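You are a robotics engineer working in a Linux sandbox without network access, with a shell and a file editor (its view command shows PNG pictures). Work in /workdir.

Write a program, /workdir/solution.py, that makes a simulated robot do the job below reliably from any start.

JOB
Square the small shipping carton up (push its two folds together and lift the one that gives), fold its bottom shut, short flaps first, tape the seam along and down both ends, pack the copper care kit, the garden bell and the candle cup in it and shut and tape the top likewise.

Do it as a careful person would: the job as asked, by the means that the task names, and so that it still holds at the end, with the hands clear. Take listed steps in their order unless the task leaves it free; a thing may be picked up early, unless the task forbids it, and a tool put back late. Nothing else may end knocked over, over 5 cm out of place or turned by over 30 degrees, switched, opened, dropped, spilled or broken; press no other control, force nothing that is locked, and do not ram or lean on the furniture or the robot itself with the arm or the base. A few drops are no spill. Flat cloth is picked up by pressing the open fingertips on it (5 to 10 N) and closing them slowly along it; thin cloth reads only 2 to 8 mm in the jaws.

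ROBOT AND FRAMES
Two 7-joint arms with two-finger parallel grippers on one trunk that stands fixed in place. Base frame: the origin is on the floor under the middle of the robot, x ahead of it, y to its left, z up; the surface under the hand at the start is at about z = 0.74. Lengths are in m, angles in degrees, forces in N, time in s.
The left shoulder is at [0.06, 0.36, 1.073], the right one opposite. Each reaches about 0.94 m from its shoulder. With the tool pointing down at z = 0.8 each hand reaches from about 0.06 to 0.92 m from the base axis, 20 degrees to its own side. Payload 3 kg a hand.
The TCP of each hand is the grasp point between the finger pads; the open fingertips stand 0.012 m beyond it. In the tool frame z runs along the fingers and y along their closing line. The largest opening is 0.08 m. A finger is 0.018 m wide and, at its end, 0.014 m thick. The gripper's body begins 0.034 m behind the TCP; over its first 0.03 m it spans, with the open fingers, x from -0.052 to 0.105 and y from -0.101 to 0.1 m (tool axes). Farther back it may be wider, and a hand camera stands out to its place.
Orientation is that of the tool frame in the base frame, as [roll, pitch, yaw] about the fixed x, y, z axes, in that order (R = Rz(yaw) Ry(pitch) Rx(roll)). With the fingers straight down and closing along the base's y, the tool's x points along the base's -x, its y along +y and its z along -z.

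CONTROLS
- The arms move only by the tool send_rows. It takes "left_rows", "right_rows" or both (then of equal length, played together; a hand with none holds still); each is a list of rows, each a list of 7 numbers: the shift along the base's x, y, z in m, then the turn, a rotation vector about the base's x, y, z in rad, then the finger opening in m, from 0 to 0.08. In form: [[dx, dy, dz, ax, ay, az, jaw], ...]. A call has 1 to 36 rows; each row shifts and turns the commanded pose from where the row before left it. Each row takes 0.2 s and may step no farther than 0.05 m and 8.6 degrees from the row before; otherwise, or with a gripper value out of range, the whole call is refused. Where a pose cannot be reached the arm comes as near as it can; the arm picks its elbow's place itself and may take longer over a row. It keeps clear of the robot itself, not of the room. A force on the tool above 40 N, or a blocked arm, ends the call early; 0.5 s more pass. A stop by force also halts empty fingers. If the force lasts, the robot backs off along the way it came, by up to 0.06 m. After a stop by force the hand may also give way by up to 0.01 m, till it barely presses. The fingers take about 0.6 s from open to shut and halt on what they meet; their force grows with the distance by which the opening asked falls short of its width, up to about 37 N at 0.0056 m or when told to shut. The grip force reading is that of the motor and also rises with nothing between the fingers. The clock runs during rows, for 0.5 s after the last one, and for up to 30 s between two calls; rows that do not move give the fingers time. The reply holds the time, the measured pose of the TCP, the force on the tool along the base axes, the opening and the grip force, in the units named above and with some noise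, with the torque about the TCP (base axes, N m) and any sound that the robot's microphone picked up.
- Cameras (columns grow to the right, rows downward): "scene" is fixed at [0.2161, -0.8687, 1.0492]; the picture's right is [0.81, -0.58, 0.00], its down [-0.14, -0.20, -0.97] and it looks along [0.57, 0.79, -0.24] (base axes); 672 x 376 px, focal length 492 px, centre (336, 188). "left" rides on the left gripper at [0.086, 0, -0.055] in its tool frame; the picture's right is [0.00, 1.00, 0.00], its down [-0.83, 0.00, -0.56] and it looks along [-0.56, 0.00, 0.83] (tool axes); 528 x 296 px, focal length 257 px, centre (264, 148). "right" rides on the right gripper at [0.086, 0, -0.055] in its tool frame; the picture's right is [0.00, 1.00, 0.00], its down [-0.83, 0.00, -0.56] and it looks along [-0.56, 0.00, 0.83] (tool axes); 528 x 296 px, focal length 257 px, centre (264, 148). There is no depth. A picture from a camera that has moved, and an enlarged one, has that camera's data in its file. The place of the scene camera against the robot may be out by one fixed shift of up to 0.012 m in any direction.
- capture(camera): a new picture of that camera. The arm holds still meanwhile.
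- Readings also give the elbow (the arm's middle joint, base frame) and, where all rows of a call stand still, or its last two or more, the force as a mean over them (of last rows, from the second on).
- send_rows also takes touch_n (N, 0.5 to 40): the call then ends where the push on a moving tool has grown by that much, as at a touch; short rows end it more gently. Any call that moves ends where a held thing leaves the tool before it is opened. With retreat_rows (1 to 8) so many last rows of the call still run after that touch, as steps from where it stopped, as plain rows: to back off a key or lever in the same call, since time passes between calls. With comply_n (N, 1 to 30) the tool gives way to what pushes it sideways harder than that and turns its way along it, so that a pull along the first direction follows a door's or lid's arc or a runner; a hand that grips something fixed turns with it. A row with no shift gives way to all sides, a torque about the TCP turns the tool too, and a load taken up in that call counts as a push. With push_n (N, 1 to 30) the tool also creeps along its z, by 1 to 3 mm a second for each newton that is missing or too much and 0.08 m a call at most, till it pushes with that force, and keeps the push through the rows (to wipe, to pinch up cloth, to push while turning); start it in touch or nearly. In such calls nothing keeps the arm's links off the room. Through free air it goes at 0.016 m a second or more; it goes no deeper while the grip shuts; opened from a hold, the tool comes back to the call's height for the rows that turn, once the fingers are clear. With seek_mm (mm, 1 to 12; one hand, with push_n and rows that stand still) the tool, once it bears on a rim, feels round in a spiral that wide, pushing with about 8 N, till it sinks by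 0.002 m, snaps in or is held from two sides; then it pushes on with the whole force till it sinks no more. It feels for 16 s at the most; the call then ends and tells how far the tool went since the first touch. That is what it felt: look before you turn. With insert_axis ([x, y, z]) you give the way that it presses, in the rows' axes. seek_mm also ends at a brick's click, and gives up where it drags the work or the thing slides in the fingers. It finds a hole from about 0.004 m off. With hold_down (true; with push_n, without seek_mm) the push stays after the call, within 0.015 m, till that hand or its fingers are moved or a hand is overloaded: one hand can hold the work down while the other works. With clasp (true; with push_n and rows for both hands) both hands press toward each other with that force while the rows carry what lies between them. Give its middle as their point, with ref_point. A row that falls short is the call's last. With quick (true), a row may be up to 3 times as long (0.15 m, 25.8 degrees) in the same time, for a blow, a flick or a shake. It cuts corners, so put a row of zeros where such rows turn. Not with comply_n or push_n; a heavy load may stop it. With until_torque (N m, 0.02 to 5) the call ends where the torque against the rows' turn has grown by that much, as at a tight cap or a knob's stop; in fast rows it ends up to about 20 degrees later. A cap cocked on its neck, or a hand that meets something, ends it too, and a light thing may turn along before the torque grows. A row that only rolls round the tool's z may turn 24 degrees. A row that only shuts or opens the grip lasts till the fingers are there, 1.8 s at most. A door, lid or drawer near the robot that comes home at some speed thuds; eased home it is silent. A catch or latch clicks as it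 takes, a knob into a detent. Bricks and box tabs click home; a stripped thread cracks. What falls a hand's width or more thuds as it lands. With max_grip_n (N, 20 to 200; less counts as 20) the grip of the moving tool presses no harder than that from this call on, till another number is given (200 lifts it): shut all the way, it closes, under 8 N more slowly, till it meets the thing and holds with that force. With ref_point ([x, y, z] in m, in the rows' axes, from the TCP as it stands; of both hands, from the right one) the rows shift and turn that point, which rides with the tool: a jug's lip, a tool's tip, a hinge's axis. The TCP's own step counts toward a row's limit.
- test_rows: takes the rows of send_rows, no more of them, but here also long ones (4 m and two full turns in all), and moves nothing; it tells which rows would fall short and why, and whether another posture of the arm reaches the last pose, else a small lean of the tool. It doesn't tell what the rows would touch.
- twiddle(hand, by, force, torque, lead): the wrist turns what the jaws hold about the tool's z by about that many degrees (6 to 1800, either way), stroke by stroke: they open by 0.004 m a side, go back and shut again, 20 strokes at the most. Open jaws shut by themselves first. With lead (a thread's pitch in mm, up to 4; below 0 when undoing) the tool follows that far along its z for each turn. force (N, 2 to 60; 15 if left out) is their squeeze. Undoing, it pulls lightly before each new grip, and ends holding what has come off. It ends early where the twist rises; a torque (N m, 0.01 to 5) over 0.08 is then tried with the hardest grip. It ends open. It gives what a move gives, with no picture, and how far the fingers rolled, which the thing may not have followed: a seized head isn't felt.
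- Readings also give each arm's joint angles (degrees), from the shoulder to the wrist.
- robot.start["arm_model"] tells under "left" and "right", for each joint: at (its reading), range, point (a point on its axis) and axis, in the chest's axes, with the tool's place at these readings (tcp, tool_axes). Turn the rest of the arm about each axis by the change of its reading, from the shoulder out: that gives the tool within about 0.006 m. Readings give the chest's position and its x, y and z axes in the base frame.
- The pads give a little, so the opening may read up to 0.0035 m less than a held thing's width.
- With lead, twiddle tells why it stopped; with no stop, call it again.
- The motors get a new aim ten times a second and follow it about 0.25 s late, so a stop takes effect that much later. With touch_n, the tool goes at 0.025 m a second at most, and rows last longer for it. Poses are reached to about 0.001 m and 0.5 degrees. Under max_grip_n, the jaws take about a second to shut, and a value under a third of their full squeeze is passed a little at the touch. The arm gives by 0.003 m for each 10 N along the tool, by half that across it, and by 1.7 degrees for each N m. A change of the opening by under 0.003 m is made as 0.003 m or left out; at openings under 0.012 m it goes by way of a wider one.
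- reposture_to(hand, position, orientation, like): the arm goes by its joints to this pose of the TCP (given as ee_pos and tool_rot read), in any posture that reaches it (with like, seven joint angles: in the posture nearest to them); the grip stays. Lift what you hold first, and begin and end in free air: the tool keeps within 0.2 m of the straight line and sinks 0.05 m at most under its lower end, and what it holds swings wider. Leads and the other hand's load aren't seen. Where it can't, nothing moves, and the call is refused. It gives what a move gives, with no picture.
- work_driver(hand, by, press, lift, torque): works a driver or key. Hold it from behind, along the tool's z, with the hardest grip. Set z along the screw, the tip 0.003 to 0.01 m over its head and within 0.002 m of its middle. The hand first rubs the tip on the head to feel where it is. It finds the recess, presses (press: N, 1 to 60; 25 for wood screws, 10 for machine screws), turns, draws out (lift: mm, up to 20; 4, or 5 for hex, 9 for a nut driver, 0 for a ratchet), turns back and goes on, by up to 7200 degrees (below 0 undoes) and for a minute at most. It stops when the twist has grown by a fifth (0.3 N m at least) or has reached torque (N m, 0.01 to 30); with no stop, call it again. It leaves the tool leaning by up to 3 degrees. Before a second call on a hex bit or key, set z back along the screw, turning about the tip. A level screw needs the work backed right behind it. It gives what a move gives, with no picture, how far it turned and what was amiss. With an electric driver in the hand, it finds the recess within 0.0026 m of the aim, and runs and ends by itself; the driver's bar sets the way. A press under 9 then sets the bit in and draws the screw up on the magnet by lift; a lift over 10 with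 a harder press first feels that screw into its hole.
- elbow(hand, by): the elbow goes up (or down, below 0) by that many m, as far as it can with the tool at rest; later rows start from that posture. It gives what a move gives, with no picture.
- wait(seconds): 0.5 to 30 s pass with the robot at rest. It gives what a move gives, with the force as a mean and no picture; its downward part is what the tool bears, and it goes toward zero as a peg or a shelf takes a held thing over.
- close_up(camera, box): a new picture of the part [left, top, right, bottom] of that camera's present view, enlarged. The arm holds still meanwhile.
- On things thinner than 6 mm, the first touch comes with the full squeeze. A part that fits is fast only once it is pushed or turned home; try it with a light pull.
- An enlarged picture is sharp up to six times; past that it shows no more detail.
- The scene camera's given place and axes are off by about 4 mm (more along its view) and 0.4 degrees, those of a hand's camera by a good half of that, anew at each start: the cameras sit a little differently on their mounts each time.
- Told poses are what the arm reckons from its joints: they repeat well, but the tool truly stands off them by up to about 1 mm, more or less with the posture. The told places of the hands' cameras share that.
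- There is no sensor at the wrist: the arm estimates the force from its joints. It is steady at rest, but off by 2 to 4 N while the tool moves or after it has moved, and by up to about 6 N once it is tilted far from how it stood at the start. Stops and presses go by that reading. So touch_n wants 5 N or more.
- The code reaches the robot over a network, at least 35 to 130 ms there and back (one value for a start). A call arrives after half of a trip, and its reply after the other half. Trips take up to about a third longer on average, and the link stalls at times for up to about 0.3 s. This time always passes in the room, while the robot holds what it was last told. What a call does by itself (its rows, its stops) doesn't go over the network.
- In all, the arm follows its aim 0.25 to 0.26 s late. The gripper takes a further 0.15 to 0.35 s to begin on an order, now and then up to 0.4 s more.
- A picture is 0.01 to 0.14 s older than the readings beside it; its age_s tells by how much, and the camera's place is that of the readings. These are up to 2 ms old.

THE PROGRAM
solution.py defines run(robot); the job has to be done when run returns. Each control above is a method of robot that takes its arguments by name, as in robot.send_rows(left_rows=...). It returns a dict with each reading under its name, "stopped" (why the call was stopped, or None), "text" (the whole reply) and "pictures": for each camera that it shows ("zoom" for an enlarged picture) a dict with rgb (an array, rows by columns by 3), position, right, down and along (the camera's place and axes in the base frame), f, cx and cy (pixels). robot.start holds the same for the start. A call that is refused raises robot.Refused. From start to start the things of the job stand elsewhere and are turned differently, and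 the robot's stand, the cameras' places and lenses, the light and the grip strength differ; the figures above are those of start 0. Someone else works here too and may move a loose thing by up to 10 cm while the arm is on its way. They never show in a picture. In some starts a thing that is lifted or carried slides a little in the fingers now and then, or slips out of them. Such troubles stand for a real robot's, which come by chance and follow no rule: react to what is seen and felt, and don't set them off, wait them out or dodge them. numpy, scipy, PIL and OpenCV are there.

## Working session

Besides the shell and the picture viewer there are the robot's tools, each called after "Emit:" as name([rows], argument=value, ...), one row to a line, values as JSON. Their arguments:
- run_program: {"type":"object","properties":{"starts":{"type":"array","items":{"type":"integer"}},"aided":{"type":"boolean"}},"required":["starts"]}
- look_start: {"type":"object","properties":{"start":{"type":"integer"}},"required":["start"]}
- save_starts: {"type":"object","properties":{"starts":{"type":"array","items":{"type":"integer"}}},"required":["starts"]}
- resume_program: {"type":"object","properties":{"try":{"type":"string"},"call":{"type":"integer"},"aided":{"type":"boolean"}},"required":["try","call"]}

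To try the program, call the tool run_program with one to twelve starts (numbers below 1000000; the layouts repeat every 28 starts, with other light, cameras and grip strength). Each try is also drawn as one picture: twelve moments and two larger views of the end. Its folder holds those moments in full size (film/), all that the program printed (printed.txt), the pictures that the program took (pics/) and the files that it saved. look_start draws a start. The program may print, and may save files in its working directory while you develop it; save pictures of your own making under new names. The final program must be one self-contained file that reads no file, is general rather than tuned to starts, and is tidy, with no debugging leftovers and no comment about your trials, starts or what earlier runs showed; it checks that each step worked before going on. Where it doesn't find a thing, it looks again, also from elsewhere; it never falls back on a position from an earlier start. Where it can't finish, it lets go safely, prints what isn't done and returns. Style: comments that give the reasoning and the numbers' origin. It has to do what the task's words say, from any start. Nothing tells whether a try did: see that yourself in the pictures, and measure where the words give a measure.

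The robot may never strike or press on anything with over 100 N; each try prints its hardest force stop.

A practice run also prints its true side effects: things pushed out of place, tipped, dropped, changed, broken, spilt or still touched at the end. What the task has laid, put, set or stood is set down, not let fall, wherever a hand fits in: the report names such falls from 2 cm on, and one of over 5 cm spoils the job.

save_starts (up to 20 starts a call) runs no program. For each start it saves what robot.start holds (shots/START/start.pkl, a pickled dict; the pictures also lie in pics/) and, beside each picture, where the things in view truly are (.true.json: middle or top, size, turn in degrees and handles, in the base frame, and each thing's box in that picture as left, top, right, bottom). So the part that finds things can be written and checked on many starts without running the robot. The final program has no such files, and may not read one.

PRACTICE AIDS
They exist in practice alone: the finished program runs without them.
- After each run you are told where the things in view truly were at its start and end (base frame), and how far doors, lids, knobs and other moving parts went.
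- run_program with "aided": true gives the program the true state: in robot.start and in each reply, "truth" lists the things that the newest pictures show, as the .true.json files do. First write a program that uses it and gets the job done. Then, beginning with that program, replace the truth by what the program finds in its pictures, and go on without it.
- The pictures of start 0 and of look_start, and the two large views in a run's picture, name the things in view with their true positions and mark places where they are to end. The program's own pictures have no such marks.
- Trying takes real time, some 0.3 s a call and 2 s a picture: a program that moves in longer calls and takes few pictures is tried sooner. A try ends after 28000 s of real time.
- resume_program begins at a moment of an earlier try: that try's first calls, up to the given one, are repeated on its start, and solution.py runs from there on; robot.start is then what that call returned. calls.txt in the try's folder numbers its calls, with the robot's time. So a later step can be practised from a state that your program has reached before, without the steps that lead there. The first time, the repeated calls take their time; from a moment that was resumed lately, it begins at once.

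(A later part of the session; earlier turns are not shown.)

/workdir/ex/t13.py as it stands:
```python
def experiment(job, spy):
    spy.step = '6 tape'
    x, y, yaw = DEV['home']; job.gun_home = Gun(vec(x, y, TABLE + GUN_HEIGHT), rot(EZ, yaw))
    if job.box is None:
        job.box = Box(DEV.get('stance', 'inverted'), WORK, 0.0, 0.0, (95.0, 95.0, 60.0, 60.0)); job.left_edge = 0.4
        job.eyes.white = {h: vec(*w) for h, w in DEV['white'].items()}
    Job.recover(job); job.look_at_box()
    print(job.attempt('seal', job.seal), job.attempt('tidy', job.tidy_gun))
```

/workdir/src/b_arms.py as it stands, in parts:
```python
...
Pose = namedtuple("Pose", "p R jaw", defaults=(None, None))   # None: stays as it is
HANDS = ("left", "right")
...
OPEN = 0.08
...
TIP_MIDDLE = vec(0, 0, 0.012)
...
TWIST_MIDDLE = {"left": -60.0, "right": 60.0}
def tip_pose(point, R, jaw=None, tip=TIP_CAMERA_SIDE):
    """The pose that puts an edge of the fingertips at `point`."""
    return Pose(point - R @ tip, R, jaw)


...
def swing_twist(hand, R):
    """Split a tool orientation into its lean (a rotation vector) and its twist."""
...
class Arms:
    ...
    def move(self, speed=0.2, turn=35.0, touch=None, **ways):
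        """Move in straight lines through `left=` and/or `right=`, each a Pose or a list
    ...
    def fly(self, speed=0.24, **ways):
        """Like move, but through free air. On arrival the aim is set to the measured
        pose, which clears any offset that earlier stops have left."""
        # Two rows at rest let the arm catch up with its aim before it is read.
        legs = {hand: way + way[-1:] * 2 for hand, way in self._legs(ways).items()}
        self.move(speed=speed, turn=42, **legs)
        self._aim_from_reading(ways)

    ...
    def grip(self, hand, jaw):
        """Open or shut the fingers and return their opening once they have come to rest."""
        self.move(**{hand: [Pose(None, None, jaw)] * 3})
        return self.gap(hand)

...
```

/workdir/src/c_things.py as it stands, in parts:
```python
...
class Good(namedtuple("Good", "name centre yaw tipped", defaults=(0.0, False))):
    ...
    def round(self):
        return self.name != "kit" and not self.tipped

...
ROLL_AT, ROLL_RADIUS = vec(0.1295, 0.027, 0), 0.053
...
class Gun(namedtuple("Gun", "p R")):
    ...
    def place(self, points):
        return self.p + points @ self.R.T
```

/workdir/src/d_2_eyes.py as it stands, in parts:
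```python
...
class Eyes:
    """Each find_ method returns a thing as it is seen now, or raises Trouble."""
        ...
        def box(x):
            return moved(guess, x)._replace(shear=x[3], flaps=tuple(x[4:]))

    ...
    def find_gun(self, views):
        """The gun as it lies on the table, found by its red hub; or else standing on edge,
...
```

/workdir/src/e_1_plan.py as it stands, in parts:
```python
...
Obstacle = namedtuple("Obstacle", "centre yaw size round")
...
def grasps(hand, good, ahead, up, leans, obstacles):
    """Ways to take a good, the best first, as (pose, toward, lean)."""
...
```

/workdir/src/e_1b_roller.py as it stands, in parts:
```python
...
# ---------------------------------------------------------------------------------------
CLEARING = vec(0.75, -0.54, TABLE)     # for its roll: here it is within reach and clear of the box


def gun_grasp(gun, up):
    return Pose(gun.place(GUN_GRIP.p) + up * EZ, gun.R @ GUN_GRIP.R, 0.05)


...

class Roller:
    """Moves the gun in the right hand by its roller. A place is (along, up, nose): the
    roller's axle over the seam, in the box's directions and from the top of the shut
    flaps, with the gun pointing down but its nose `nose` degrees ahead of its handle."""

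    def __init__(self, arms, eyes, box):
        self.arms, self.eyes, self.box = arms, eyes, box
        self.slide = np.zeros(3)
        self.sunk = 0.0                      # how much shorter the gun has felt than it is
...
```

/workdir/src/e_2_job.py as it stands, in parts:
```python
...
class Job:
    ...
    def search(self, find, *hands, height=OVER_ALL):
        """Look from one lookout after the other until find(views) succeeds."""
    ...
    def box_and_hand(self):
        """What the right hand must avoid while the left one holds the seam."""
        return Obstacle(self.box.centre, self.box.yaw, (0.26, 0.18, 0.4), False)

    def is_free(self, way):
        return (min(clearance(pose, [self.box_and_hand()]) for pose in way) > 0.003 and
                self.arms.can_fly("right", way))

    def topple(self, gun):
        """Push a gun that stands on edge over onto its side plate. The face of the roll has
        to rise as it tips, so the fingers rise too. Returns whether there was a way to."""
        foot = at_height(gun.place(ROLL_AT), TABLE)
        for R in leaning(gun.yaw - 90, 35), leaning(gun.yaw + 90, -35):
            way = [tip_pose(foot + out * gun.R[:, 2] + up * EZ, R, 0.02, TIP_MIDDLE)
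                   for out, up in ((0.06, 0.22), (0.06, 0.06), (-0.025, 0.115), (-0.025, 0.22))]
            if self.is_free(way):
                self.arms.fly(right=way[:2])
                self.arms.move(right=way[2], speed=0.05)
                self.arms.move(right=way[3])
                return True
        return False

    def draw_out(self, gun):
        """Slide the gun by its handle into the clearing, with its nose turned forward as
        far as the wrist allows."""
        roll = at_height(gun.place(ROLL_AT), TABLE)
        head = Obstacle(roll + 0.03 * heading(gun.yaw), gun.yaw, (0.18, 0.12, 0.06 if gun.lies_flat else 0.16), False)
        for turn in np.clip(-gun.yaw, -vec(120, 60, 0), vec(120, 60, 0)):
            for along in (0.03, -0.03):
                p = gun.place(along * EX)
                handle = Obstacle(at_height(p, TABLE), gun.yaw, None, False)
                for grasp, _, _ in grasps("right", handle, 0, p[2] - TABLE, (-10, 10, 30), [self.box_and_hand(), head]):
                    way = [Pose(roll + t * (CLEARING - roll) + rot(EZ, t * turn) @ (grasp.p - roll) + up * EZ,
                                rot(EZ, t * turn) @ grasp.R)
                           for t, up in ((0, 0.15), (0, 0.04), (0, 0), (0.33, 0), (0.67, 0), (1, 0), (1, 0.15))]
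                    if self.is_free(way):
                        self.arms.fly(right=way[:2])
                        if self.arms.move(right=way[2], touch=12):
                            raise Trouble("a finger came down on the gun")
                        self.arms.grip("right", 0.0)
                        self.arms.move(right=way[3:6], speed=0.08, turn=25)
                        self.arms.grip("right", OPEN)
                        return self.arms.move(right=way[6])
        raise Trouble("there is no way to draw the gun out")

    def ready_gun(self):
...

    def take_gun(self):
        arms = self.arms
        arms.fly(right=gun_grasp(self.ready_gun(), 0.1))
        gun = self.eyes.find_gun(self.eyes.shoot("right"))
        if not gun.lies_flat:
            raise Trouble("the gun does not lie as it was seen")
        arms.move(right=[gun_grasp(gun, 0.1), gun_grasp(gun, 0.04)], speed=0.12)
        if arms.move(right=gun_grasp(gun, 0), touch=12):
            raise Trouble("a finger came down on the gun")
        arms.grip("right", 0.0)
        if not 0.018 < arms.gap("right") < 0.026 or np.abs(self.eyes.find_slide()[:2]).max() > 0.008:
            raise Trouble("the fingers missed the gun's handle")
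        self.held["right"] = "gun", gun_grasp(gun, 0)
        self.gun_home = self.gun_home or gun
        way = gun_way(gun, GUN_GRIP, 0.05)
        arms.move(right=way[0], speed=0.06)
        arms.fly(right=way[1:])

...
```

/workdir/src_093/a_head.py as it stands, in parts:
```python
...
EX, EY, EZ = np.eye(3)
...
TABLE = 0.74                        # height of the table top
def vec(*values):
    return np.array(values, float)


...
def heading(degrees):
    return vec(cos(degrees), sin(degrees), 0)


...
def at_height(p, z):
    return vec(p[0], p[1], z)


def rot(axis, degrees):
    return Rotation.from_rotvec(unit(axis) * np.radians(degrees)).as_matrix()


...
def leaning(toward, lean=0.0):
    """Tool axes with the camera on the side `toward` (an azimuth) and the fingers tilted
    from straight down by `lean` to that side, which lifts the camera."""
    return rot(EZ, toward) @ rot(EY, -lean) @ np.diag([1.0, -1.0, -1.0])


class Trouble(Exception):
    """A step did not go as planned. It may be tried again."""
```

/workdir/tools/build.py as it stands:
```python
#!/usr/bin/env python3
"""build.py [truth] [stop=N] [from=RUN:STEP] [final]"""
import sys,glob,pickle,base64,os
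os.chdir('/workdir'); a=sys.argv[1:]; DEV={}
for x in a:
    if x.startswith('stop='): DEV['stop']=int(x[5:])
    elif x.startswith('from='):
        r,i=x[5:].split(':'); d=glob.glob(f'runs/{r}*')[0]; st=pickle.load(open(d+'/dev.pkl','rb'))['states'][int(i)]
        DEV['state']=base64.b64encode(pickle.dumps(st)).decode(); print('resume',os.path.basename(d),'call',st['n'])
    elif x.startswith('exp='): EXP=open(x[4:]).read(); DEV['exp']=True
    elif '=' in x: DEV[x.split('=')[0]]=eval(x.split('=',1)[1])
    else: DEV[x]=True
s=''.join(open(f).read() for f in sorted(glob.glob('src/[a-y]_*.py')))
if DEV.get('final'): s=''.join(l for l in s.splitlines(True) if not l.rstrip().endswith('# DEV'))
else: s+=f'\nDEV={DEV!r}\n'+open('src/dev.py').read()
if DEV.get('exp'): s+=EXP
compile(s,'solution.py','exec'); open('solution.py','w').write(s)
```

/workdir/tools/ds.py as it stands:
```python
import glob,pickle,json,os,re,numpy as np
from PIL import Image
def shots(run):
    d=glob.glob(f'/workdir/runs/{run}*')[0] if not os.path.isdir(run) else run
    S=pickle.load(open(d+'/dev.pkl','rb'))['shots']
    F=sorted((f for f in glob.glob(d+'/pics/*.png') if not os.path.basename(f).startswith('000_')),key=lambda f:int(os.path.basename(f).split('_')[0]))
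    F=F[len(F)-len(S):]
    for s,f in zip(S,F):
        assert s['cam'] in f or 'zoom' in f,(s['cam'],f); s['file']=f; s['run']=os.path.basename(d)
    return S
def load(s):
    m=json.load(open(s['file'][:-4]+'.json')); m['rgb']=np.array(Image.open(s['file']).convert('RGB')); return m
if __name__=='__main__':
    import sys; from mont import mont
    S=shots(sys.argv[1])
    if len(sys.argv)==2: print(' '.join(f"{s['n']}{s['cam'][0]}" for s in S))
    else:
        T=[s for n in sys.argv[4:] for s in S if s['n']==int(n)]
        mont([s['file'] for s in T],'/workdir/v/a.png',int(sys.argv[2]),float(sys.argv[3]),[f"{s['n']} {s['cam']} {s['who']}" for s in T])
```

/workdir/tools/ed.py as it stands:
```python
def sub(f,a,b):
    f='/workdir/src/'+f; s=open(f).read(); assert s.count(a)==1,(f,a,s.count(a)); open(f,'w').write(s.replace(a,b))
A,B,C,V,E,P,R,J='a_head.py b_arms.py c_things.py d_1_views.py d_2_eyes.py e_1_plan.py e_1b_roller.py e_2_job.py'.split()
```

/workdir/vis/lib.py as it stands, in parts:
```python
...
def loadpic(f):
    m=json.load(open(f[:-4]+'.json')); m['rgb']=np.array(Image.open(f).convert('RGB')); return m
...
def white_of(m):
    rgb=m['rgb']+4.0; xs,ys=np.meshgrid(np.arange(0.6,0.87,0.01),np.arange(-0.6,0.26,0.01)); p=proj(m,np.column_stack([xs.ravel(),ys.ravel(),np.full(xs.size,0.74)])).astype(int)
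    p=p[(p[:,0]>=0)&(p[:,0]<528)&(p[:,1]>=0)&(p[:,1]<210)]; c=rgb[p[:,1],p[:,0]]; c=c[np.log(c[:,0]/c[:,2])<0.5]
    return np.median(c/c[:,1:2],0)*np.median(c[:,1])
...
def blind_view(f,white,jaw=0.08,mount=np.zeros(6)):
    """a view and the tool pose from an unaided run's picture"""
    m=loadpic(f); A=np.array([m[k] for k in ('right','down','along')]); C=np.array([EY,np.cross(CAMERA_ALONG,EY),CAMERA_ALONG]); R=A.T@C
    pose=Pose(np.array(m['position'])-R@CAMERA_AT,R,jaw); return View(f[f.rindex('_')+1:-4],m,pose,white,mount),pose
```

```bash
cd /workdir && cat > /tmp/e.py <<'E'
exec(open('/workdir/tools/ed.py').read())
s=open('/workdir/src/'+J).read()
a=s.index("    def topple(self, gun):"); b=s.index("    def take_gun(self):")
s=s[:a]+'''    def topple(self, gun):
        """Lay a gun that stands on edge flat. Returns whether there was a way to."""
        for way in filter(self.is_free, topplings(gun)):
            self.arms.fly(right=way[:2])
            self.arms.move(right=way[2], speed=0.05)
            self.arms.move(right=way[3])
            return True
        return False

    def draw_out(self, gun):
        arms = self.arms
        way = next(filter(self.is_free, drawings(gun, self.box_and_hand())), None)
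        if way is None:
            raise Trouble("there is no way to draw the gun out")
        arms.fly(right=way[:2])
        if arms.move(right=way[2], touch=12):
            raise Trouble("a finger came down on the gun")
        arms.grip("right", 0.0)
        arms.move(right=way[3:-1], speed=0.08, turn=25)
        arms.grip("right", OPEN)
        arms.move(right=way[-1])

    def ready_gun(self):
        """The gun as it lies ready to be taken. If it has slipped out of the fingers, it may
        have to be laid flat or drawn out first. Turned farther left than 45 degrees, its
        nose would sweep past the box."""
        for _ in range(5):
            gun = self.search(self.eyes.find_gun, "right")
            way = [gun_grasp(gun, 0.1), gun_grasp(gun, 0)]
            if gun.lies_flat and -100 < gun.yaw < 45 and self.is_free(way):
                return gun
            self.gun_home = self.gun_home or gun
            if gun.lies_flat or not self.topple(gun):
                self.draw_out(gun)
        raise Trouble("the gun does not lie ready to be taken")

'''+s[b:]
open('/workdir/src/'+J,'w').write(s)
sub(R,'''CLEARING = vec(0.75, -0.54, TABLE)     # for its roll: here it is within reach and clear of the box


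''','''CLEARING = vec(0.75, -0.54, TABLE)     # with its roll here, it is within reach and clear of the box


''')
sub(R,'''class Roller:''','''def topplings(gun):
    """Ways to push a gun that stands on edge over onto its side plate. The face of the
    roll has to rise as it tips, so the fingers rise too."""
    foot = at_height(gun.place(ROLL_AT), TABLE)
    return [[tip_pose(foot + out * gun.R[:, 2] + up * EZ, R, 0.02, TIP_MIDDLE)
             for out, up in ((0.06, 0.22), (0.06, 0.06), (-0.025, 0.115), (-0.025, 0.22))]
            for R in (leaning(gun.yaw - 90, 35), leaning(gun.yaw + 90, -35))]


def drawings(gun, box):
    """Ways to slide the gun by its handle into the clearing, first those that turn its
    nose farthest to the front."""
    foot = at_height(gun.place(ROLL_AT), TABLE)
    head = Obstacle(foot + 0.03 * heading(gun.yaw), gun.yaw, (0.18, 0.12, 0.06 if gun.lies_flat else 0.16), False)
    rated = []
    for p in gun.place(0.03 * EX), gun.place(-0.03 * EX):
        handle = Obstacle(at_height(p, TABLE), gun.yaw, None, False)
        for grasp, _, _ in grasps("right", handle, 0, p[2] - TABLE, (0, 20, -20), [box, head]):
            twist = swing_twist("right", grasp.R)[1] - TWIST_MIDDLE["right"]
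            for turn in np.clip(-gun.yaw, -140 - twist, 140 - twist) * vec(1, 0.5, 0):
                way = [Pose(foot + t * (CLEARING - foot) + rot(EZ, t * turn) @ (p - foot) + up * EZ,
                            rot(EZ, t * turn) @ grasp.R)
                       for t, up in ((0, 0.15), (0, 0.04), *((t / 4, 0) for t in range(5)), (1, 0.15))]
                rated.append((abs(gun.yaw + turn), way))
    return [way for _, way in sorted(rated, key=lambda entry: entry[0])]


class Roller:''')
E
python3 /tmp/e.py; python3 tools/build.py T once from=094_start148:6 exp=ex/t13.py "home=(0.699,-0.623,-14.6)" n=175
```

```text
resume 094_start148 call 126
```

Emit:
resume_program(try="098_start148", call=175, aided=true)

```text
start 148: the program ran to its end; ended at 466 s after 85 calls; force stops 0; side effects: none; picture: runs/102_start148/film.png
truly, at the start (base frame, m): small shipping carton middle [0.691, -0.146, 0.742], turned -74.0 degrees; copper care kit middle [0.8, 0.209, 0.756], turned -37.0 degrees; small shipping carton inside top [0.644, -0.16, 0.818], turned -74.0 degrees; garden bell middle [0.849, 0.036, 0.765], turned -115.0 degrees; candle cup middle [0.674, 0.238, 0.759], turned 140.0 degrees; small shipping carton left bottom flap middle [0.595, -0.137, 0.748], turned to 0.0 degrees (shut 90.0, open 0.0); small shipping carton front bottom flap middle [0.601, -0.172, 0.742], turned to 0.0 degrees (shut 90.0, open 0.0); small shipping carton back bottom flap middle [0.643, -0.316, 0.751], turned to 0.0 degrees (shut 90.0, open 0.0); small shipping carton left wall middle [0.681, -0.112, 0.748], turned to 2.0 degrees (shut 90.0, open 0.0); small shipping carton right bottom flap middle [0.656, -0.349, 0.744], turned to -0.0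 degrees (shut 90.0, open 0.0); small shipping carton back wall middle [0.733, -0.29, 0.751], turned to 178.0 degrees (shut 90.0, open 0.0); small shipping carton right wall middle [0.743, -0.324, 0.744], turned to 2.0 degrees (shut 90.0, open 0.0); small shipping carton left top flap middle [0.768, -0.087, 0.748], turned to 0.0 degrees (shut 90.0, open 0.0); small shipping carton front top flap middle [0.781, -0.12, 0.742], turned to 0.0 degrees (shut 90.0, open 0.0); small shipping carton back top flap middle [0.823, -0.264, 0.751], turned to 0.0 degrees (shut 90.0, open 0.0)
truly, at the end (base frame, m): small shipping carton middle [0.674, -0.025, 0.871], turned -179.0 degrees; copper care kit middle [0.78, 0.216, 0.756], turned -90.0 degrees; small shipping carton inside top [0.676, -0.102, 0.921], turned -179.0 degrees; garden bell middle [0.601, 0.182, 0.765], turned -54.0 degrees; candle cup middle [0.674, 0.238, 0.759], turned 140.0 degrees; small shipping carton right bottom flap middle [0.599, -0.105, 0.922], turned to 91.9 degrees (shut 90.0, open 0.0); small shipping carton back bottom flap middle [0.67, -0.141, 0.927], turned to 90.1 degrees (shut 90.0, open 0.0); small shipping carton front bottom flap middle [0.675, -0.063, 0.927], turned to 90.5 degrees (shut 90.0, open 0.0); small shipping carton back wall middle [0.671, -0.179, 0.871], turned to 92.5 degrees (shut 90.0, open 0.0); small shipping carton right wall middle [0.561, -0.104, 0.871], turned to 87.5 degrees (shut 90.0, open 0.0)
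truly, parts that move: small shipping carton left bottom flap turns from 90 (shut) to 0 (open) degrees: 0 at the start, 0 to 98 on the way, 97.7 at the end; small shipping carton front bottom flap turns from 90 (shut) to 0 (open) degrees: 0 at the start, 0 to 90.5 on the way, 90.5 at the end; small shipping carton back bottom flap turns from 90 (shut) to 0 (open) degrees: 0 at the start, 0 to 90.4 on the way, 90.1 at the end; small shipping carton left wall turns from 90 (shut) to 0 (open) degrees: 2 at the start, 2 to 87.5 on the way, 87.5 at the end; small shipping carton right bottom flap turns from 90 (shut) to 0 (open) degrees: -0 at the start, -0 to 92 on the way, 91.9 at the end; small shipping carton back wall turns from 90 (shut) to 0 (open) degrees: 178 at the start, 92.5 to 178 on the way, 92.5 at the end; small shipping carton right wall turns from 90 (shut) to 0 (open) degrees: 2 at the start, 2 to 87.5 on the way, 87.5 at the end; small shipping carton left top flap turns from 90 (shut) to 0 (open) degrees: 0 at the start, 0 to 0 on the way, 0 at the end
True True
ok 16 calls 260
```

```bash
cd /workdir && python3 - <<'E'
exec(open('/workdir/vis/lib.py').read())
import os
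for run,ns in (('093_start149',(180,)),('093_start140',None)):
    d=f'runs/{run}/pics'; W={h:white_of(loadpic(sorted(glob.glob(d+f'/00[1-9]_{h}.png'))[0])) for h in HANDS}
    print({h:[round(float(x),1) for x in w] for h,w in W.items()})
    ns=ns or [int(f[:3]) for f in sorted(os.listdir(d)) if f.endswith('right.png') and '165'<f<'206']
    for n in ns:
        E=Eyes(None,None)
        try: g=E.find_gun([blind_view(f'{d}/{n}_right.png',W['right'])[0]]); print(n,g.p,g.yaw,E.met)
        except Trouble: print(n,'none')
E
sed -n 183,188p runs/093_start149/calls.txt
```

```text
{'left': [166.0, 166.0, 137.0], 'right': [172.8, 172.0, 136.3]}
180 [ 0.635  -0.5901  0.769 ] 9.83218752909543 0.8324607329842932
{'left': [174.0, 176.0, 143.6], 'right': [163.9, 163.0, 132.9]}
170 none
174 none
183 none
185 none
188 none
192 none
195 [ 0.6915 -0.6634  0.769 ] 0.6339793550659701 0.9054726368159204
197 [ 0.6916 -0.6635  0.769 ] 0.6335541711014512 0.8511749347258486
201 none
183 309.7 s send_rows
184 311.7 s send_rows
185 314.5 s send_rows
186 317.6 s send_rows
187 317.7 s capture
188 317.8 s capture
```

```bash
cd /workdir && sed -n 168,186p runs/093_start149/calls.txt | tr '\n' ';'; echo; sed -n 168,206p runs/093_start140/calls.txt | tr '\n' ';'; python3 tools/build.py T once exp=ex/t13.py "home=(0.635,-0.590,9.8)" n=180 "white={'left': [166.0, 166.0, 137.0], 'right': [172.8, 172.0, 136.3]}"
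```

```text
168 293.2 s send_rows;169 293.2 s capture;170 293.3 s capture;171 295.9 s send_rows;172 298.3 s send_rows;173 298.4 s capture;174 298.5 s capture;175 301.3 s send_rows;176 301.4 s capture;177 303.3 s send_rows;178 303.4 s capture;179 305.6 s send_rows;180 305.7 s capture;181 308.6 s send_rows;182 308.6 s capture;183 309.7 s send_rows;184 311.7 s send_rows;185 314.5 s send_rows;186 317.6 s send_rows;
168 289.4 s send_rows;169 291.0 s send_rows;170 291.0 s capture;171 292.8 s send_rows;172 297.8 s send_rows;173 300.1 s send_rows;174 300.1 s capture;175 302.3 s send_rows;176 302.4 s capture;177 303.6 s send_rows;178 305.3 s send_rows;179 307.1 s send_rows;180 307.1 s capture;181 308.2 s send_rows;182 309.5 s send_rows;183 312.9 s send_rows;184 313.8 s send_rows;185 317.8 s send_rows;186 318.9 s send_rows;187 320.9 s send_rows;188 320.9 s capture;189 325.9 s send_rows;190 333.7 s send_rows;191 337.6 s send_rows;192 337.7 s capture;193 339.3 s send_rows;194 341.0 s send_rows;195 344.7 s send_rows;196 347.4 s send_rows;197 347.5 s capture;198 353.7 s send_rows;199 354.8 s send_rows;200 356.3 s send_rows;201 357.8 s send_rows;202 359.9 s send_rows;203 362.7 s send_rows;204 362.8 s capture;205 366.7 s send_rows;206 369.0 s reposture_to;
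```

Emit:
resume_program(try="093_start149", call=156, aided=true)

```text
start 149: the program ran to its end; ended at 399 s after 69 calls; force stops 0; side effects: none; picture: runs/103_start149/film.png
truly, at the start (base frame, m): small shipping carton middle [0.748, -0.157, 0.742], turned -107.0 degrees; copper care kit middle [0.671, 0.113, 0.756], turned 24.0 degrees; small shipping carton inside top [0.701, -0.142, 0.818], turned -107.0 degrees; garden bell middle [0.774, 0.007, 0.765], turned 107.0 degrees; candle cup middle [0.554, 0.14, 0.759], turned -154.0 degrees; small shipping carton back bottom flap middle [0.614, -0.272, 0.751], turned to 0.0 degrees (shut 90.0, open 0.0); small shipping carton right bottom flap middle [0.607, -0.307, 0.744], turned to -0.0 degrees (shut 90.0, open 0.0); small shipping carton back wall middle [0.703, -0.3, 0.751], turned to 178.0 degrees (shut 90.0, open 0.0); small shipping carton front bottom flap middle [0.658, -0.129, 0.742], turned to 0.0 degrees (shut 90.0, open 0.0); small shipping carton left bottom flap middle [0.673, -0.097, 0.748], turned to 0.0 degrees (shut 90.0, open 0.0); small shipping carton left wall middle [0.758, -0.123, 0.748], turned to 2.0 degrees (shut 90.0, open 0.0); small shipping carton back top flap middle [0.793, -0.328, 0.751], turned to 0.0 degrees (shut 90.0, open 0.0)
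truly, at the end (base frame, m): small shipping carton middle [0.675, -0.022, 0.871], turned -178.0 degrees; copper care kit middle [0.6, 0.246, 0.756], turned 90.0 degrees; small shipping carton inside top [0.678, -0.098, 0.921], turned -178.0 degrees; garden bell middle [0.781, 0.196, 0.765], turned 107.0 degrees; candle cup middle [0.688, 0.269, 0.759], turned 175.0 degrees; small shipping carton right bottom flap middle [0.601, -0.103, 0.921], turned to 93.9 degrees (shut 90.0, open 0.0); small shipping carton back bottom flap middle [0.673, -0.137, 0.927], turned to 90.1 degrees (shut 90.0, open 0.0); small shipping carton front bottom flap middle [0.676, -0.06, 0.927], turned to 90.4 degrees (shut 90.0, open 0.0); small shipping carton back wall middle [0.674, -0.175, 0.871], turned to 92.6 degrees (shut 90.0, open 0.0); small shipping carton right wall middle [0.563, -0.103, 0.871], turned to 87.4 degrees (shut 90.0, open 0.0)
truly, parts that move: small shipping carton back bottom flap turns from 90 (shut) to 0 (open) degrees: 0 at the start, -4.9 to 90.4 on the way, 90.1 at the end; small shipping carton right bottom flap turns from 90 (shut) to 0 (open) degrees: -0 at the start, -0 to 158.1 on the way, 93.9 at the end; small shipping carton back wall turns from 90 (shut) to 0 (open) degrees: 178 at the start, 49.8 to 178 on the way, 92.6 at the end; small shipping carton front bottom flap turns from 90 (shut) to 0 (open) degrees: 0 at the start, 0 to 90.5 on the way, 90.4 at the end; small shipping carton left bottom flap turns from 90 (shut) to 0 (open) degrees: 0 at the start, 0 to 161.8 on the way, 95.7 at the end; small shipping carton left wall turns from 90 (shut) to 0 (open) degrees: 2 at the start, 2 to 130.2 on the way, 87.4 at the end; small shipping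 carton back top flap turns from 90 (shut) to 0 (open) degrees: 0 at the start, -0.8 to 3.3 on the way, 1.1 at the end; small shipping carton left top flap turns from 90 (shut) to 0 (open) degrees: 0 at the start, 0 to 0 on the way, -0 at the end
True True
ok 16 calls 249
```

```bash
cd /workdir && grep -E "find_gun|topple|draw_out" runs/103_start149/log.txt | cut -c1-120 | head -12; python3 tools/build.py T once exp=ex/t13.py "home=(0.6916,-0.6635,0.6)" n=204 "white={'left': [174.0, 176.0, 143.6], 'right': [163.9, 163.0, 132.9]}" tidy; sed -i "s/print(job.attempt('seal', job.seal), job/print(DEV.get('tidy') or job.attempt('seal', job.seal), job/" ex/t13.py;  python3 tools/build.py T once exp=ex/t13.py "home=(0.6916,-0.6635,0.6)" n=204 "white={'left': [174.0, 176.0, 143.6], 'right': [163.9, 163.0, 132.9]}" tidy
```

```text
   > find_gun (0.6381 -0.5897) 10.2 met 0.93
   > find_gun (0.6362 -0.5909) 9.9 met 0.85 err (0.2 -0.9 0.0) -0.1
   > find_gun (0.6335 -0.5913) 10.3 met 0.93 err (2.4 1.0 0.0) 0.3
```

Emit:
resume_program(try="093_start140", call=204, aided=true)

```text
start 140: the program ran to its end; ended at 424 s after 36 calls; force stops 0; side effects: none; picture: runs/104_start140/film.png
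truly, at the start (base frame, m): small shipping carton middle [0.715, -0.266, 0.742], turned -80.0 degrees; copper care kit middle [0.596, -0.058, 0.756], turned -92.0 degrees; small shipping carton inside top [0.667, -0.275, 0.818], turned -80.0 degrees; garden bell middle [0.69, 0.044, 0.765], turned 49.0 degrees; candle cup middle [0.774, -0.06, 0.759], turned 167.0 degrees; small shipping carton back bottom flap middle [0.65, -0.431, 0.751], turned to 0.0 degrees (shut 90.0, open 0.0); small shipping carton right bottom flap middle [0.66, -0.464, 0.744], turned to -0.0 degrees (shut 90.0, open 0.0); small shipping carton front bottom flap middle [0.623, -0.283, 0.742], turned to 0.0 degrees (shut 90.0, open 0.0); small shipping carton left bottom flap middle [0.621, -0.248, 0.748], turned to 0.0 degrees (shut 90.0, open 0.0); small shipping carton back wall middle [0.742, -0.414, 0.751], turned to 178.0 degrees (shut 90.0, open 0.0); small shipping carton right wall middle [0.748, -0.449, 0.744], turned to 2.0 degrees (shut 90.0, open 0.0); small shipping carton left wall middle [0.709, -0.232, 0.748], turned to 2.0 degrees (shut 90.0, open 0.0); small shipping carton back top flap middle [0.834, -0.397, 0.751], turned to 0.0 degrees (shut 90.0, open 0.0); small shipping carton right top flap middle [0.837, -0.432, 0.744], turned to -0.0 degrees (shut 90.0, open 0.0); small shipping carton front top flap middle [0.808, -0.25, 0.742], turned to 0.0 degrees (shut 90.0, open 0.0); small shipping carton left top flap middle [0.798, -0.216, 0.748], turned to 0.0 degrees (shut 90.0, open 0.0)
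truly, at the end (base frame, m): small shipping carton middle [0.685, -0.026, 0.871], turned -178.0 degrees; copper care kit middle [0.599, 0.229, 0.756], turned -90.0 degrees; small shipping carton inside top [0.687, -0.103, 0.921], turned -178.0 degrees; garden bell middle [0.781, 0.197, 0.765], turned 49.0 degrees; candle cup middle [0.69, 0.255, 0.759], turned 167.0 degrees; small shipping carton right bottom flap middle [0.61, -0.107, 0.92], turned to 95.6 degrees (shut 90.0, open 0.0); small shipping carton back bottom flap middle [0.682, -0.142, 0.927], turned to 90.2 degrees (shut 90.0, open 0.0); small shipping carton front bottom flap middle [0.686, -0.065, 0.927], turned to 90.4 degrees (shut 90.0, open 0.0); small shipping carton right wall middle [0.572, -0.107, 0.871], turned to 87.4 degrees (shut 90.0, open 0.0); small shipping carton back wall middle [0.683, -0.18, 0.871], turned to 92.6 degrees (shut 90.0, open 0.0)
truly, parts that move: small shipping carton back bottom flap turns from 90 (shut) to 0 (open) degrees: 0 at the start, 0 to 90.2 on the way, 90.2 at the end; small shipping carton right bottom flap turns from 90 (shut) to 0 (open) degrees: -0 at the start, -0 to 95.8 on the way, 95.6 at the end; small shipping carton front bottom flap turns from 90 (shut) to 0 (open) degrees: 0 at the start, 0 to 90.4 on the way, 90.4 at the end; small shipping carton left bottom flap turns from 90 (shut) to 0 (open) degrees: 0 at the start, 0 to 93.4 on the way, 93.3 at the end; small shipping carton back wall turns from 90 (shut) to 0 (open) degrees: 178 at the start, 92.6 to 178 on the way, 92.6 at the end; small shipping carton right wall turns from 90 (shut) to 0 (open) degrees: 2 at the start, 2 to 87.4 on the way, 87.4 at the end; small shipping carton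 left wall turns from 90 (shut) to 0 (open) degrees: 2 at the start, 2 to 87.4 on the way, 87.4 at the end; small shipping carton back top flap turns from 90 (shut) to 0 (open) degrees: 0 at the start, 0 to 1.4 on the way, 1.1 at the end
Trying to tidy: stopped in row 13 (right hand): the held thing left the tool; the commanded pose is now the measured one
FAILED 6 tape call 240 RuntimeError('once')
```

```bash
cd /workdir && grep -v has_moved runs/104_start140/log.txt | cut -c1-250 | sed -n 1,40p; sed -n 150,160p runs/093_start149/calls.txt | tr '\n' ';'; head -8 runs/103_start149/log.txt | cut -c1-150
```

```text
205 [364] back_off:1281<recover:1255 R p(0.623 -0.479 1.164) F(-1 0 -0) T(-0.16 -0.14 -0.26) g79.9/0 q(-6 7 -6 95 -0 85 -12) 
206 [366] back_off:1281<recover:1255 L p(0.700 -0.023 1.051) F(0 0 -1) T(-0.42 -0.01 0.19) g59.8/0 q(-24 50 66 91 -12 44 -58) 
207 [369] rest:1294<recover:1255 L p(0.534 0.072 1.193) F(2 -1 -1) T(0.13 0.07 0.00) g79.6/0 q(-48 -16 71 106 18 76 -31) 
208 [371] take_resting_posture:1302<rest:1296 L p(0.536 0.072 1.201) F(1 0 -2) T(-0.38 0.20 -0.08) g79.6/0 q(7 -5 23 106 4 74 -21) 
209 [374] rest:1294<recover:1255 R p(0.536 -0.272 1.201) F(-1 -0 -1) T(0.13 -0.02 -0.25) g79.9/0 q(6 -16 3 118 4 74 -42) 
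   > find_box inverted (0.6852 -0.1029) yaw 1.4 shear 3.3 flaps (94 95 91 96) met 0.86 err (1.2 0.1) -0.6 true shear 2.6 flaps (93 96 90 90) tilt 90
212 [377] ready_gun:1899<take_gun:1910 R p(0.619 -0.480 1.165) F(-0 -1 -1) T(0.02 0.01 -0.12) g79.9/0 q(-6 6 -6 96 -1 85 -12) 
   > find_gun (0.7789 -0.6635) 0.5 met 0.90
216 [381] draw_out:1886<ready_gun:1905 R p(0.808 -0.663 0.809) F(1 -0 -1) T(0.13 0.07 -0.20) g79.9/0 q(-22 59 -1 71 16 32 -35) 
217 [383] draw_out:1887<ready_gun:1905 R p(0.809 -0.663 0.769) F(1 -0 -0) T(0.11 -0.05 -0.35) g79.9/0 q(-22 65 -0 67 16 31 -36) 
218 [385] draw_out:1889<ready_gun:1905 R p(0.809 -0.663 0.769) F(0 1 -1) T(0.10 -0.27 -0.10) g22.0/34 q(-22 64 -1 67 16 31 -35) 
219 [388] draw_out:1890<ready_gun:1905 R p(0.651 -0.567 0.769) F(2 -1 -1) T(0.25 0.19 -0.26) g22.0/34 q(-25 39 8 119 26 4 -44) 
220 [390] draw_out:1891<ready_gun:1905 R p(0.651 -0.567 0.769) F(1 0 -1) T(0.18 0.05 -0.16) g79.9/0 q(-25 39 8 119 26 4 -45) 
221 [391] draw_out:1892<ready_gun:1905 R p(0.650 -0.567 0.919) F(-0 -0 -1) T(0.10 -0.08 -0.32) g79.9/0 q(-18 19 -1 124 19 19 -36) 
222 [393] ready_gun:1899<take_gun:1910 R p(0.619 -0.480 1.165) F(0 -1 -1) T(-0.06 -0.11 -0.12) g79.9/0 q(-10 6 -1 96 -2 85 -11) 
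   > find_gun (0.6204 -0.5690) -0.3 met 0.93 err (0.4 -2.3 0.0) -0.3
225 [396] take_gun:1910<tidy_gun:1945 R p(0.683 -0.570 0.868) F(-1 -0 -1) T(0.02 -0.19 -0.27) g50.0/0 q(-18 30 -1 110 8 30 -25) 
   > find_gun (0.6204 -0.5689) -0.3 met 0.84 err (0.4 -2.2 0.0) -0.3
227 [397] take_gun:1914<tidy_gun:1945 R p(0.682 -0.569 0.809) F(0 -0 -0) T(0.14 -0.02 -0.18) g50.0/0 q(-18 37 -0 110 9 24 -26) 
228 [400] take_gun:1915<tidy_gun:1945 R p(0.682 -0.569 0.769) F(0 -0 -0) T(0.10 0.16 -0.36) g50.0/0 q(-19 42 0 108 9 21 -26) 
229 [401] take_gun:1917<tidy_gun:1945 R p(0.682 -0.569 0.769) F(-0 1 -1) T(0.09 -0.45 -0.08) g22.0/34 q(-18 42 -0 108 9 21 -26) 
   > find_slide (0.4 -0.2 -0.4) met 0.97 true (-0.1 -0.5 -0.2)
231 [403] take_gun:1923<tidy_gun:1945 R p(0.682 -0.569 0.818) F(-0 -0 -6) T(0.04 0.14 -0.22) g22.0/34 q(-18 36 -1 110 8 25 -25) 
232 [408] take_gun:1924<tidy_gun:1945 R p(0.640 -0.419 0.977) F(2 -0 -9) T(0.58 -0.09 -0.58) g22.0/34 q(-18 35 -10 99 68 104 40) 
   > find_slide (-0.7 -0.0 -0.4) met 0.77 true (0.8 -0.1 0.5)
234 [411] put_gun_back:1933<tidy_gun:1946 R p(0.640 -0.421 0.836) F(-1 0 -1) T(-0.08 -0.13 -0.25) g0.0/26 q(20 29 -25 121 15 31 57) stopped in row 13 (right hand): the held thing left the tool; the commanded pose is now the measured one
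!! recover <run_path>.Trouble: stopped in row 13 (right hand): the held thing left the tool; the commanded pose is now the measured one
235 [412] back_off:1279<recover:1255 R p(0.640 -0.421 0.837) F(-0 0 -1) T(-0.12 -0.19 -0.02) g50.4/0 q(20 29 -25 121 15 31 57) 
236 [416] back_off:1281<recover:1255 R p(0.639 -0.419 1.059) F(-0 -1 -1) T(0.21 -0.13 -0.23) g50.4/0 q(26 6 -32 114 -1 59 66) 
237 [417] back_off:1281<recover:1255 L p(0.534 0.074 1.201) F(1 -1 -2) T(0.02 0.03 0.09) g79.6/0 q(7 -5 23 106 4 74 -21) 
238 [418] rest:1294<recover:1255 L p(0.536 0.072 1.201) F(2 0 -1) T(-0.11 0.09 0.16) g79.6/0 q(7 -5 23 106 4 74 -21) 
239 [422] rest:1294<recover:1255 R p(0.536 -0.272 1.200) F(-1 0 -1) T(0.10 -0.14 -0.27) g79.9/0 q(41 -19 -27 118 -6 74 -34) 
240 [424] take_resting_posture:1302<rest:1296 R p(0.536 -0.272 1.201) F(-0 -0 0) T(0.12 -0.18 -0.29) g79.9/0 q(2 -17 6 118 5 74 -43) 
Traceback (most recent call last):
  File "solution.py", line 1240, in attempt
    step()
    ~~~~^^
  File "solution.py", line 1946, in tidy_gun
    self.put_gun_back()
    ~~~~~~~~~~~~~~~~~^^
150 264.0 s capture;151 266.4 s send_rows;152 266.6 s capture;153 268.0 s send_rows;154 270.2 s send_rows;155 271.8 s send_rows;156 271.8 s capture;157 273.5 s send_rows;158 277.1 s send_rows;159 278.9 s send_rows;160 280.8 s send_rows;181 [273] back_off:1279<recover:1255 R p(0.697 -0.579 0.769) F(-2 -1 -0) T(-0.01 -0.06 0.07) g50.0/0 q(-19 44 0 103 12 24 -40) 
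182 [278] back_off:1281<recover:1255 R p(0.693 -0.579 1.060) F(-2 -1 1) T(-0.08 -0.27 0.03) g50.0/0 q(-18 17 -3 100 8 54 -34) 
183 [280] back_off:1281<recover:1255 L p(0.594 -0.101 1.050) F(-0 -2 -2) T(0.19 0.00 0.05) g59.6/0 q(30 20 16 102 -40 43 70) 
184 [283] rest:1294<recover:1255 L p(0.536 0.073 1.192) F(-1 -1 -2) T(0.11 -0.04 0.00) g79.5/0 q(12 -4 18 107 3 73 -21) 
185 [286] rest:1294<recover:1255 R p(0.536 -0.272 1.201) F(-0 -1 -1) T(0.11 -0.04 -0.05) g79.9/0 q(-2 -17 10 118 6 75 -44) 
   > find_box inverted (0.6724 -0.0991) yaw 1.0 shear 3.6 flaps (96 95 53 52) met 0.84 err (-0.1 0.9) -0.0 true shear 2.6 flaps (96 94 53 53) tilt 90
190 [290] hold_seam:1857<seal:1830 L p(0.594 -0.101 1.040) F(-1 -1 0) T(0.30 0.11 0.08) g79.5/0 q(29 21 16 102 -41 42 72) 
   > has_moved False
```

```bash
cd /workdir && python3 tools/build.py T exp=ex/t13.py "home=(0.636,-0.591,9.9)" n=158 "white={'left': [166.0, 166.0, 137.0], 'right': [172.8, 172.0, 136.3]}"
```

```text
(no output)
```

Emit:
resume_program(try="093_start149", call=158, aided=true)

```text
start 149: the program ran to its end; ended at 567 s after 263 calls; force stops 0; side effects: none; picture: runs/105_start149/film.png
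truly, at the start (base frame, m): small shipping carton middle [0.748, -0.157, 0.742], turned -107.0 degrees; copper care kit middle [0.671, 0.113, 0.756], turned 24.0 degrees; small shipping carton inside top [0.701, -0.142, 0.818], turned -107.0 degrees; garden bell middle [0.774, 0.007, 0.765], turned 107.0 degrees; candle cup middle [0.554, 0.14, 0.759], turned -154.0 degrees; small shipping carton back bottom flap middle [0.614, -0.272, 0.751], turned to 0.0 degrees (shut 90.0, open 0.0); small shipping carton right bottom flap middle [0.607, -0.307, 0.744], turned to -0.0 degrees (shut 90.0, open 0.0); small shipping carton back wall middle [0.703, -0.3, 0.751], turned to 178.0 degrees (shut 90.0, open 0.0); small shipping carton front bottom flap middle [0.658, -0.129, 0.742], turned to 0.0 degrees (shut 90.0, open 0.0); small shipping carton left bottom flap middle [0.673, -0.097, 0.748], turned to 0.0 degrees (shut 90.0, open 0.0); small shipping carton left wall middle [0.758, -0.123, 0.748], turned to 2.0 degrees (shut 90.0, open 0.0); small shipping carton back top flap middle [0.793, -0.328, 0.751], turned to 0.0 degrees (shut 90.0, open 0.0)
truly, at the end (base frame, m): small shipping carton middle [0.661, -0.024, 0.871], turned 180.0 degrees; copper care kit middle [0.6, 0.246, 0.756], turned 90.0 degrees; garden bell middle [0.781, 0.196, 0.765], turned 107.0 degrees; candle cup middle [0.688, 0.269, 0.759], turned 175.0 degrees; small shipping carton back bottom flap middle [0.654, -0.147, 0.95], turned to 53.3 degrees (shut 90.0, open 0.0); small shipping carton front bottom flap middle [0.661, -0.055, 0.95], turned to 53.4 degrees (shut 90.0, open 0.0); small shipping carton right bottom flap middle [0.584, -0.102, 0.921], turned to 93.7 degrees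 (shut 90.0, open 0.0); small shipping carton back wall middle [0.654, -0.178, 0.871], turned to 92.6 degrees (shut 90.0, open 0.0); small shipping carton right wall middle [0.546, -0.101, 0.871], turned to 87.4 degrees (shut 90.0, open 0.0); small shipping carton left bottom flap middle [0.732, -0.099, 0.92], turned to 95.4 degrees (shut 90.0, open 0.0); small shipping carton back top flap middle [0.654, -0.177, 0.778], turned to 1.3 degrees (shut 90.0, open 0.0)
truly, parts that move: small shipping carton back bottom flap turns from 90 (shut) to 0 (open) degrees: 0 at the start, 0 to 90.4 on the way, 53.3 at the end; small shipping carton right bottom flap turns from 90 (shut) to 0 (open) degrees: -0 at the start, -0 to 94 on the way, 93.7 at the end; small shipping carton back wall turns from 90 (shut) to 0 (open) degrees: 178 at the start, 92.6 to 178 on the way, 92.6 at the end; small shipping carton front bottom flap turns from 90 (shut) to 0 (open) degrees: 0 at the start, 0 to 90.5 on the way, 53.4 at the end; small shipping carton left bottom flap turns from 90 (shut) to 0 (open) degrees: 0 at the start, 0 to 95.9 on the way, 95.4 at the end; small shipping carton left wall turns from 90 (shut) to 0 (open) degrees: 2 at the start, 2 to 87.4 on the way, 87.4 at the end; small shipping carton back top flap turns from 90 (shut) to 0 (open) degrees: 0 at the start, 0 to 2 on the way, 1.3 at the end; small shipping carton right wall turns from 90 (shut) to 0 (open) degrees: 87.4 at the start, 87.4 to 87.4 on the way, 87.4 at the end
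Trying to seal: there is no way to draw the gun out
Trying to seal: there is no way to draw the gun out
Trying to seal: there is no way to draw the gun out
Trying to seal: there is no way to draw the gun out
Trying to seal: there is no way to draw the gun out
Trying to seal: there is no way to draw the gun out
Trying to seal: there is no way to draw the gun out
Trying to seal: there is no way to draw the gun out
Trying to tidy: there is no way to draw the gun out
Trying to tidy: there is no way to draw the gun out
Trying to tidy: there is no way to draw the gun out
Trying to tidy: there is no way to draw the gun out
Trying to tidy: there is no way to draw the gun out
Trying to tidy: there is no way to draw the gun out
Trying to tidy: there is no way to draw the gun out
Trying to tidy: there is no way to draw the gun out
False False
ok 16 calls 421
```

```bash
cd /workdir && grep -E "find_gun|topple|draw_out|!!" runs/105_start149/log.txt | cut -c1-130 | head -24
```

```text
   > find_gun (0.7299 -0.2470) -99.0 met 0.56 err (1.5 5.1 22.2) -0.0
!! recover <run_path>.Trouble: there is no way to draw the gun out
   > find_gun (0.7298 -0.2471) -99.0 met 0.52 err (1.4 5.0 22.2) 0.0
!! recover <run_path>.Trouble: there is no way to draw the gun out
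   > find_gun (0.7295 -0.2473) -98.8 met 0.50 err (1.3 4.8 22.2) 0.2
!! recover <run_path>.Trouble: there is no way to draw the gun out
   > find_gun (0.7303 -0.2476) -99.2 met 0.57 err (1.7 4.5 22.2) -0.2
!! recover <run_path>.Trouble: there is no way to draw the gun out
   > find_gun (0.7303 -0.2476) -99.1 met 0.59 err (1.8 4.5 22.2) -0.1
!! recover <run_path>.Trouble: there is no way to draw the gun out
   > find_gun (0.7293 -0.2478) -98.9 met 0.50 err (1.0 4.3 22.2) 0.1
!! recover <run_path>.Trouble: there is no way to draw the gun out
   > find_gun (0.7299 -0.2474) -99.2 met 0.58 err (1.4 4.7 22.2) -0.2
!! recover <run_path>.Trouble: there is no way to draw the gun out
   > find_gun (0.7294 -0.2475) -98.9 met 0.54 err (1.1 4.5 22.2) 0.1
!! recover <run_path>.Trouble: there is no way to draw the gun out
   > find_gun (0.7293 -0.2477) -99.0 met 0.51 err (0.9 4.4 22.2) -0.0
!! recover <run_path>.Trouble: there is no way to draw the gun out
   > find_gun (0.7292 -0.2478) -98.9 met 0.53 err (0.9 4.3 22.2) 0.1
!! recover <run_path>.Trouble: there is no way to draw the gun out
   > find_gun (0.7296 -0.2475) -99.0 met 0.54 err (1.2 4.5 22.2) -0.0
!! recover <run_path>.Trouble: there is no way to draw the gun out
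   > find_gun (0.7298 -0.2479) -99.1 met 0.55 err (1.3 4.2 22.2) -0.1
!! recover <run_path>.Trouble: there is no way to draw the gun out
```

```bash
cd /workdir && cat > /tmp/e.py <<'E'
exec(open('/workdir/tools/ed.py').read())
sub(R,'''    return [[tip_pose(foot + out * gun.R[:, 2] + up * EZ, R, 0.02, TIP_MIDDLE)
             for out, up in ((0.06, 0.22), (0.06, 0.06), (-0.025, 0.115), (-0.025, 0.22))]
            for R in (leaning(gun.yaw - 90, 35), leaning(gun.yaw + 90, -35))]''','''    stations = (0.065, 0.22), (0.065, 0.057), (-0.025, 0.115), (-0.025, 0.22)
    return [[tip_pose(foot + out * gun.R[:, 2] + up * EZ, leaning(gun.yaw - 90 * side, lean * side),
                      0.02, TIP_MIDDLE) for out, up in stations]
            for lean in (35, 15, -5) for side in (1, -1)]''')
E
python3 /tmp/e.py; python3 tools/build.py T once exp=ex/t13.py "home=(0.636,-0.591,9.9)" n=158 "white={'left': [166.0, 166.0, 137.0], 'right': [172.8, 172.0, 136.3]}"
```

```text
(no output)
```

Emit:
resume_program(try="093_start149", call=158, aided=true)

```text
start 149: the program ran to its end; ended at 326 s after 28 calls; force stops 0; side effects: none; picture: runs/106_start149/film.png
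truly, at the start (base frame, m): small shipping carton middle [0.748, -0.157, 0.742], turned -107.0 degrees; copper care kit middle [0.671, 0.113, 0.756], turned 24.0 degrees; small shipping carton inside top [0.701, -0.142, 0.818], turned -107.0 degrees; garden bell middle [0.774, 0.007, 0.765], turned 107.0 degrees; candle cup middle [0.554, 0.14, 0.759], turned -154.0 degrees; small shipping carton back bottom flap middle [0.614, -0.272, 0.751], turned to 0.0 degrees (shut 90.0, open 0.0); small shipping carton right bottom flap middle [0.607, -0.307, 0.744], turned to -0.0 degrees (shut 90.0, open 0.0); small shipping carton back wall middle [0.703, -0.3, 0.751], turned to 178.0 degrees (shut 90.0, open 0.0); small shipping carton front bottom flap middle [0.658, -0.129, 0.742], turned to 0.0 degrees (shut 90.0, open 0.0); small shipping carton left bottom flap middle [0.673, -0.097, 0.748], turned to 0.0 degrees (shut 90.0, open 0.0); small shipping carton left wall middle [0.758, -0.123, 0.748], turned to 2.0 degrees (shut 90.0, open 0.0); small shipping carton back top flap middle [0.793, -0.328, 0.751], turned to 0.0 degrees (shut 90.0, open 0.0)
truly, at the end (base frame, m): small shipping carton middle [0.664, -0.024, 0.871], turned -179.0 degrees; copper care kit middle [0.6, 0.246, 0.756], turned 90.0 degrees; small shipping carton inside top [0.665, -0.101, 0.921], turned -179.0 degrees; garden bell middle [0.781, 0.196, 0.765], turned 107.0 degrees; candle cup middle [0.688, 0.269, 0.759], turned 175.0 degrees; small shipping carton back bottom flap middle [0.66, -0.147, 0.95], turned to 53.3 degrees (shut 90.0, open 0.0); small shipping carton front bottom flap middle [0.664, -0.055, 0.95], turned to 53.4 degrees (shut 90.0, open 0.0); small shipping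 carton right bottom flap middle [0.588, -0.104, 0.921], turned to 93.9 degrees (shut 90.0, open 0.0); small shipping carton back wall middle [0.66, -0.178, 0.871], turned to 92.6 degrees (shut 90.0, open 0.0); small shipping carton right wall middle [0.55, -0.104, 0.871], turned to 87.4 degrees (shut 90.0, open 0.0); small shipping carton left bottom flap middle [0.736, -0.098, 0.919], turned to 95.7 degrees (shut 90.0, open 0.0); red tape gun middle [0.644, -0.227, 0.769], turned -174.0 degrees
truly, parts that move: small shipping carton back bottom flap turns from 90 (shut) to 0 (open) degrees: 0 at the start, 0 to 90.4 on the way, 53.3 at the end; small shipping carton right bottom flap turns from 90 (shut) to 0 (open) degrees: -0 at the start, -0 to 94 on the way, 93.9 at the end; small shipping carton back wall turns from 90 (shut) to 0 (open) degrees: 178 at the start, 92.6 to 178 on the way, 92.6 at the end; small shipping carton front bottom flap turns from 90 (shut) to 0 (open) degrees: 0 at the start, 0 to 90.5 on the way, 53.4 at the end; small shipping carton left bottom flap turns from 90 (shut) to 0 (open) degrees: 0 at the start, 0 to 95.9 on the way, 95.7 at the end; small shipping carton left wall turns from 90 (shut) to 0 (open) degrees: 2 at the start, 2 to 87.4 on the way, 87.4 at the end; small shipping carton back top flap turns from 90 (shut) to 0 (open) degrees: 0 at the start, 0 to 1.3 on the way, 1.3 at the end; small shipping carton right wall turns from 90 (shut) to 0 (open) degrees: 87.4 at the start, 87.4 to 87.4 on the way, 87.4 at the end
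Trying to seal: there is no way to draw the gun out
FAILED 6 tape call 186 RuntimeError('once')
```

```bash
cd /workdir && grep -E "find_gun|topple|draw_out|!!" runs/106_start149/log.txt | cut -c1-170 | head -24
```

```text
   > find_gun (0.7757 -0.3004) -155.7 met 0.46 err (7.0 3.0 22.2) 1.3
178 [308] topple:1876<ready_gun:1905 R p(0.686 -0.420 0.807) F(-1 -1 -3) T(0.18 0.17 0.00) g20.4/0 q(-13 47 1 87 28 71 38) 
179 [311] topple:1877<ready_gun:1905 R p(0.649 -0.337 0.865) F(0 -3 -3) T(0.24 0.20 0.00) g20.4/0 q(-9 33 3 104 31 66 41) 
180 [313] topple:1878<ready_gun:1905 R p(0.650 -0.337 0.970) F(-1 2 -3) T(0.17 0.00 -0.10) g20.4/0 q(-9 24 3 102 30 76 46) 
   > find_gun (0.7353 -0.1995) -173.1 met 0.73 err (0.4 -0.5 0.0) 0.9
!! recover <run_path>.Trouble: there is no way to draw the gun out
    self.draw_out(gun)
  File "solution.py", line 1886, in draw_out
```

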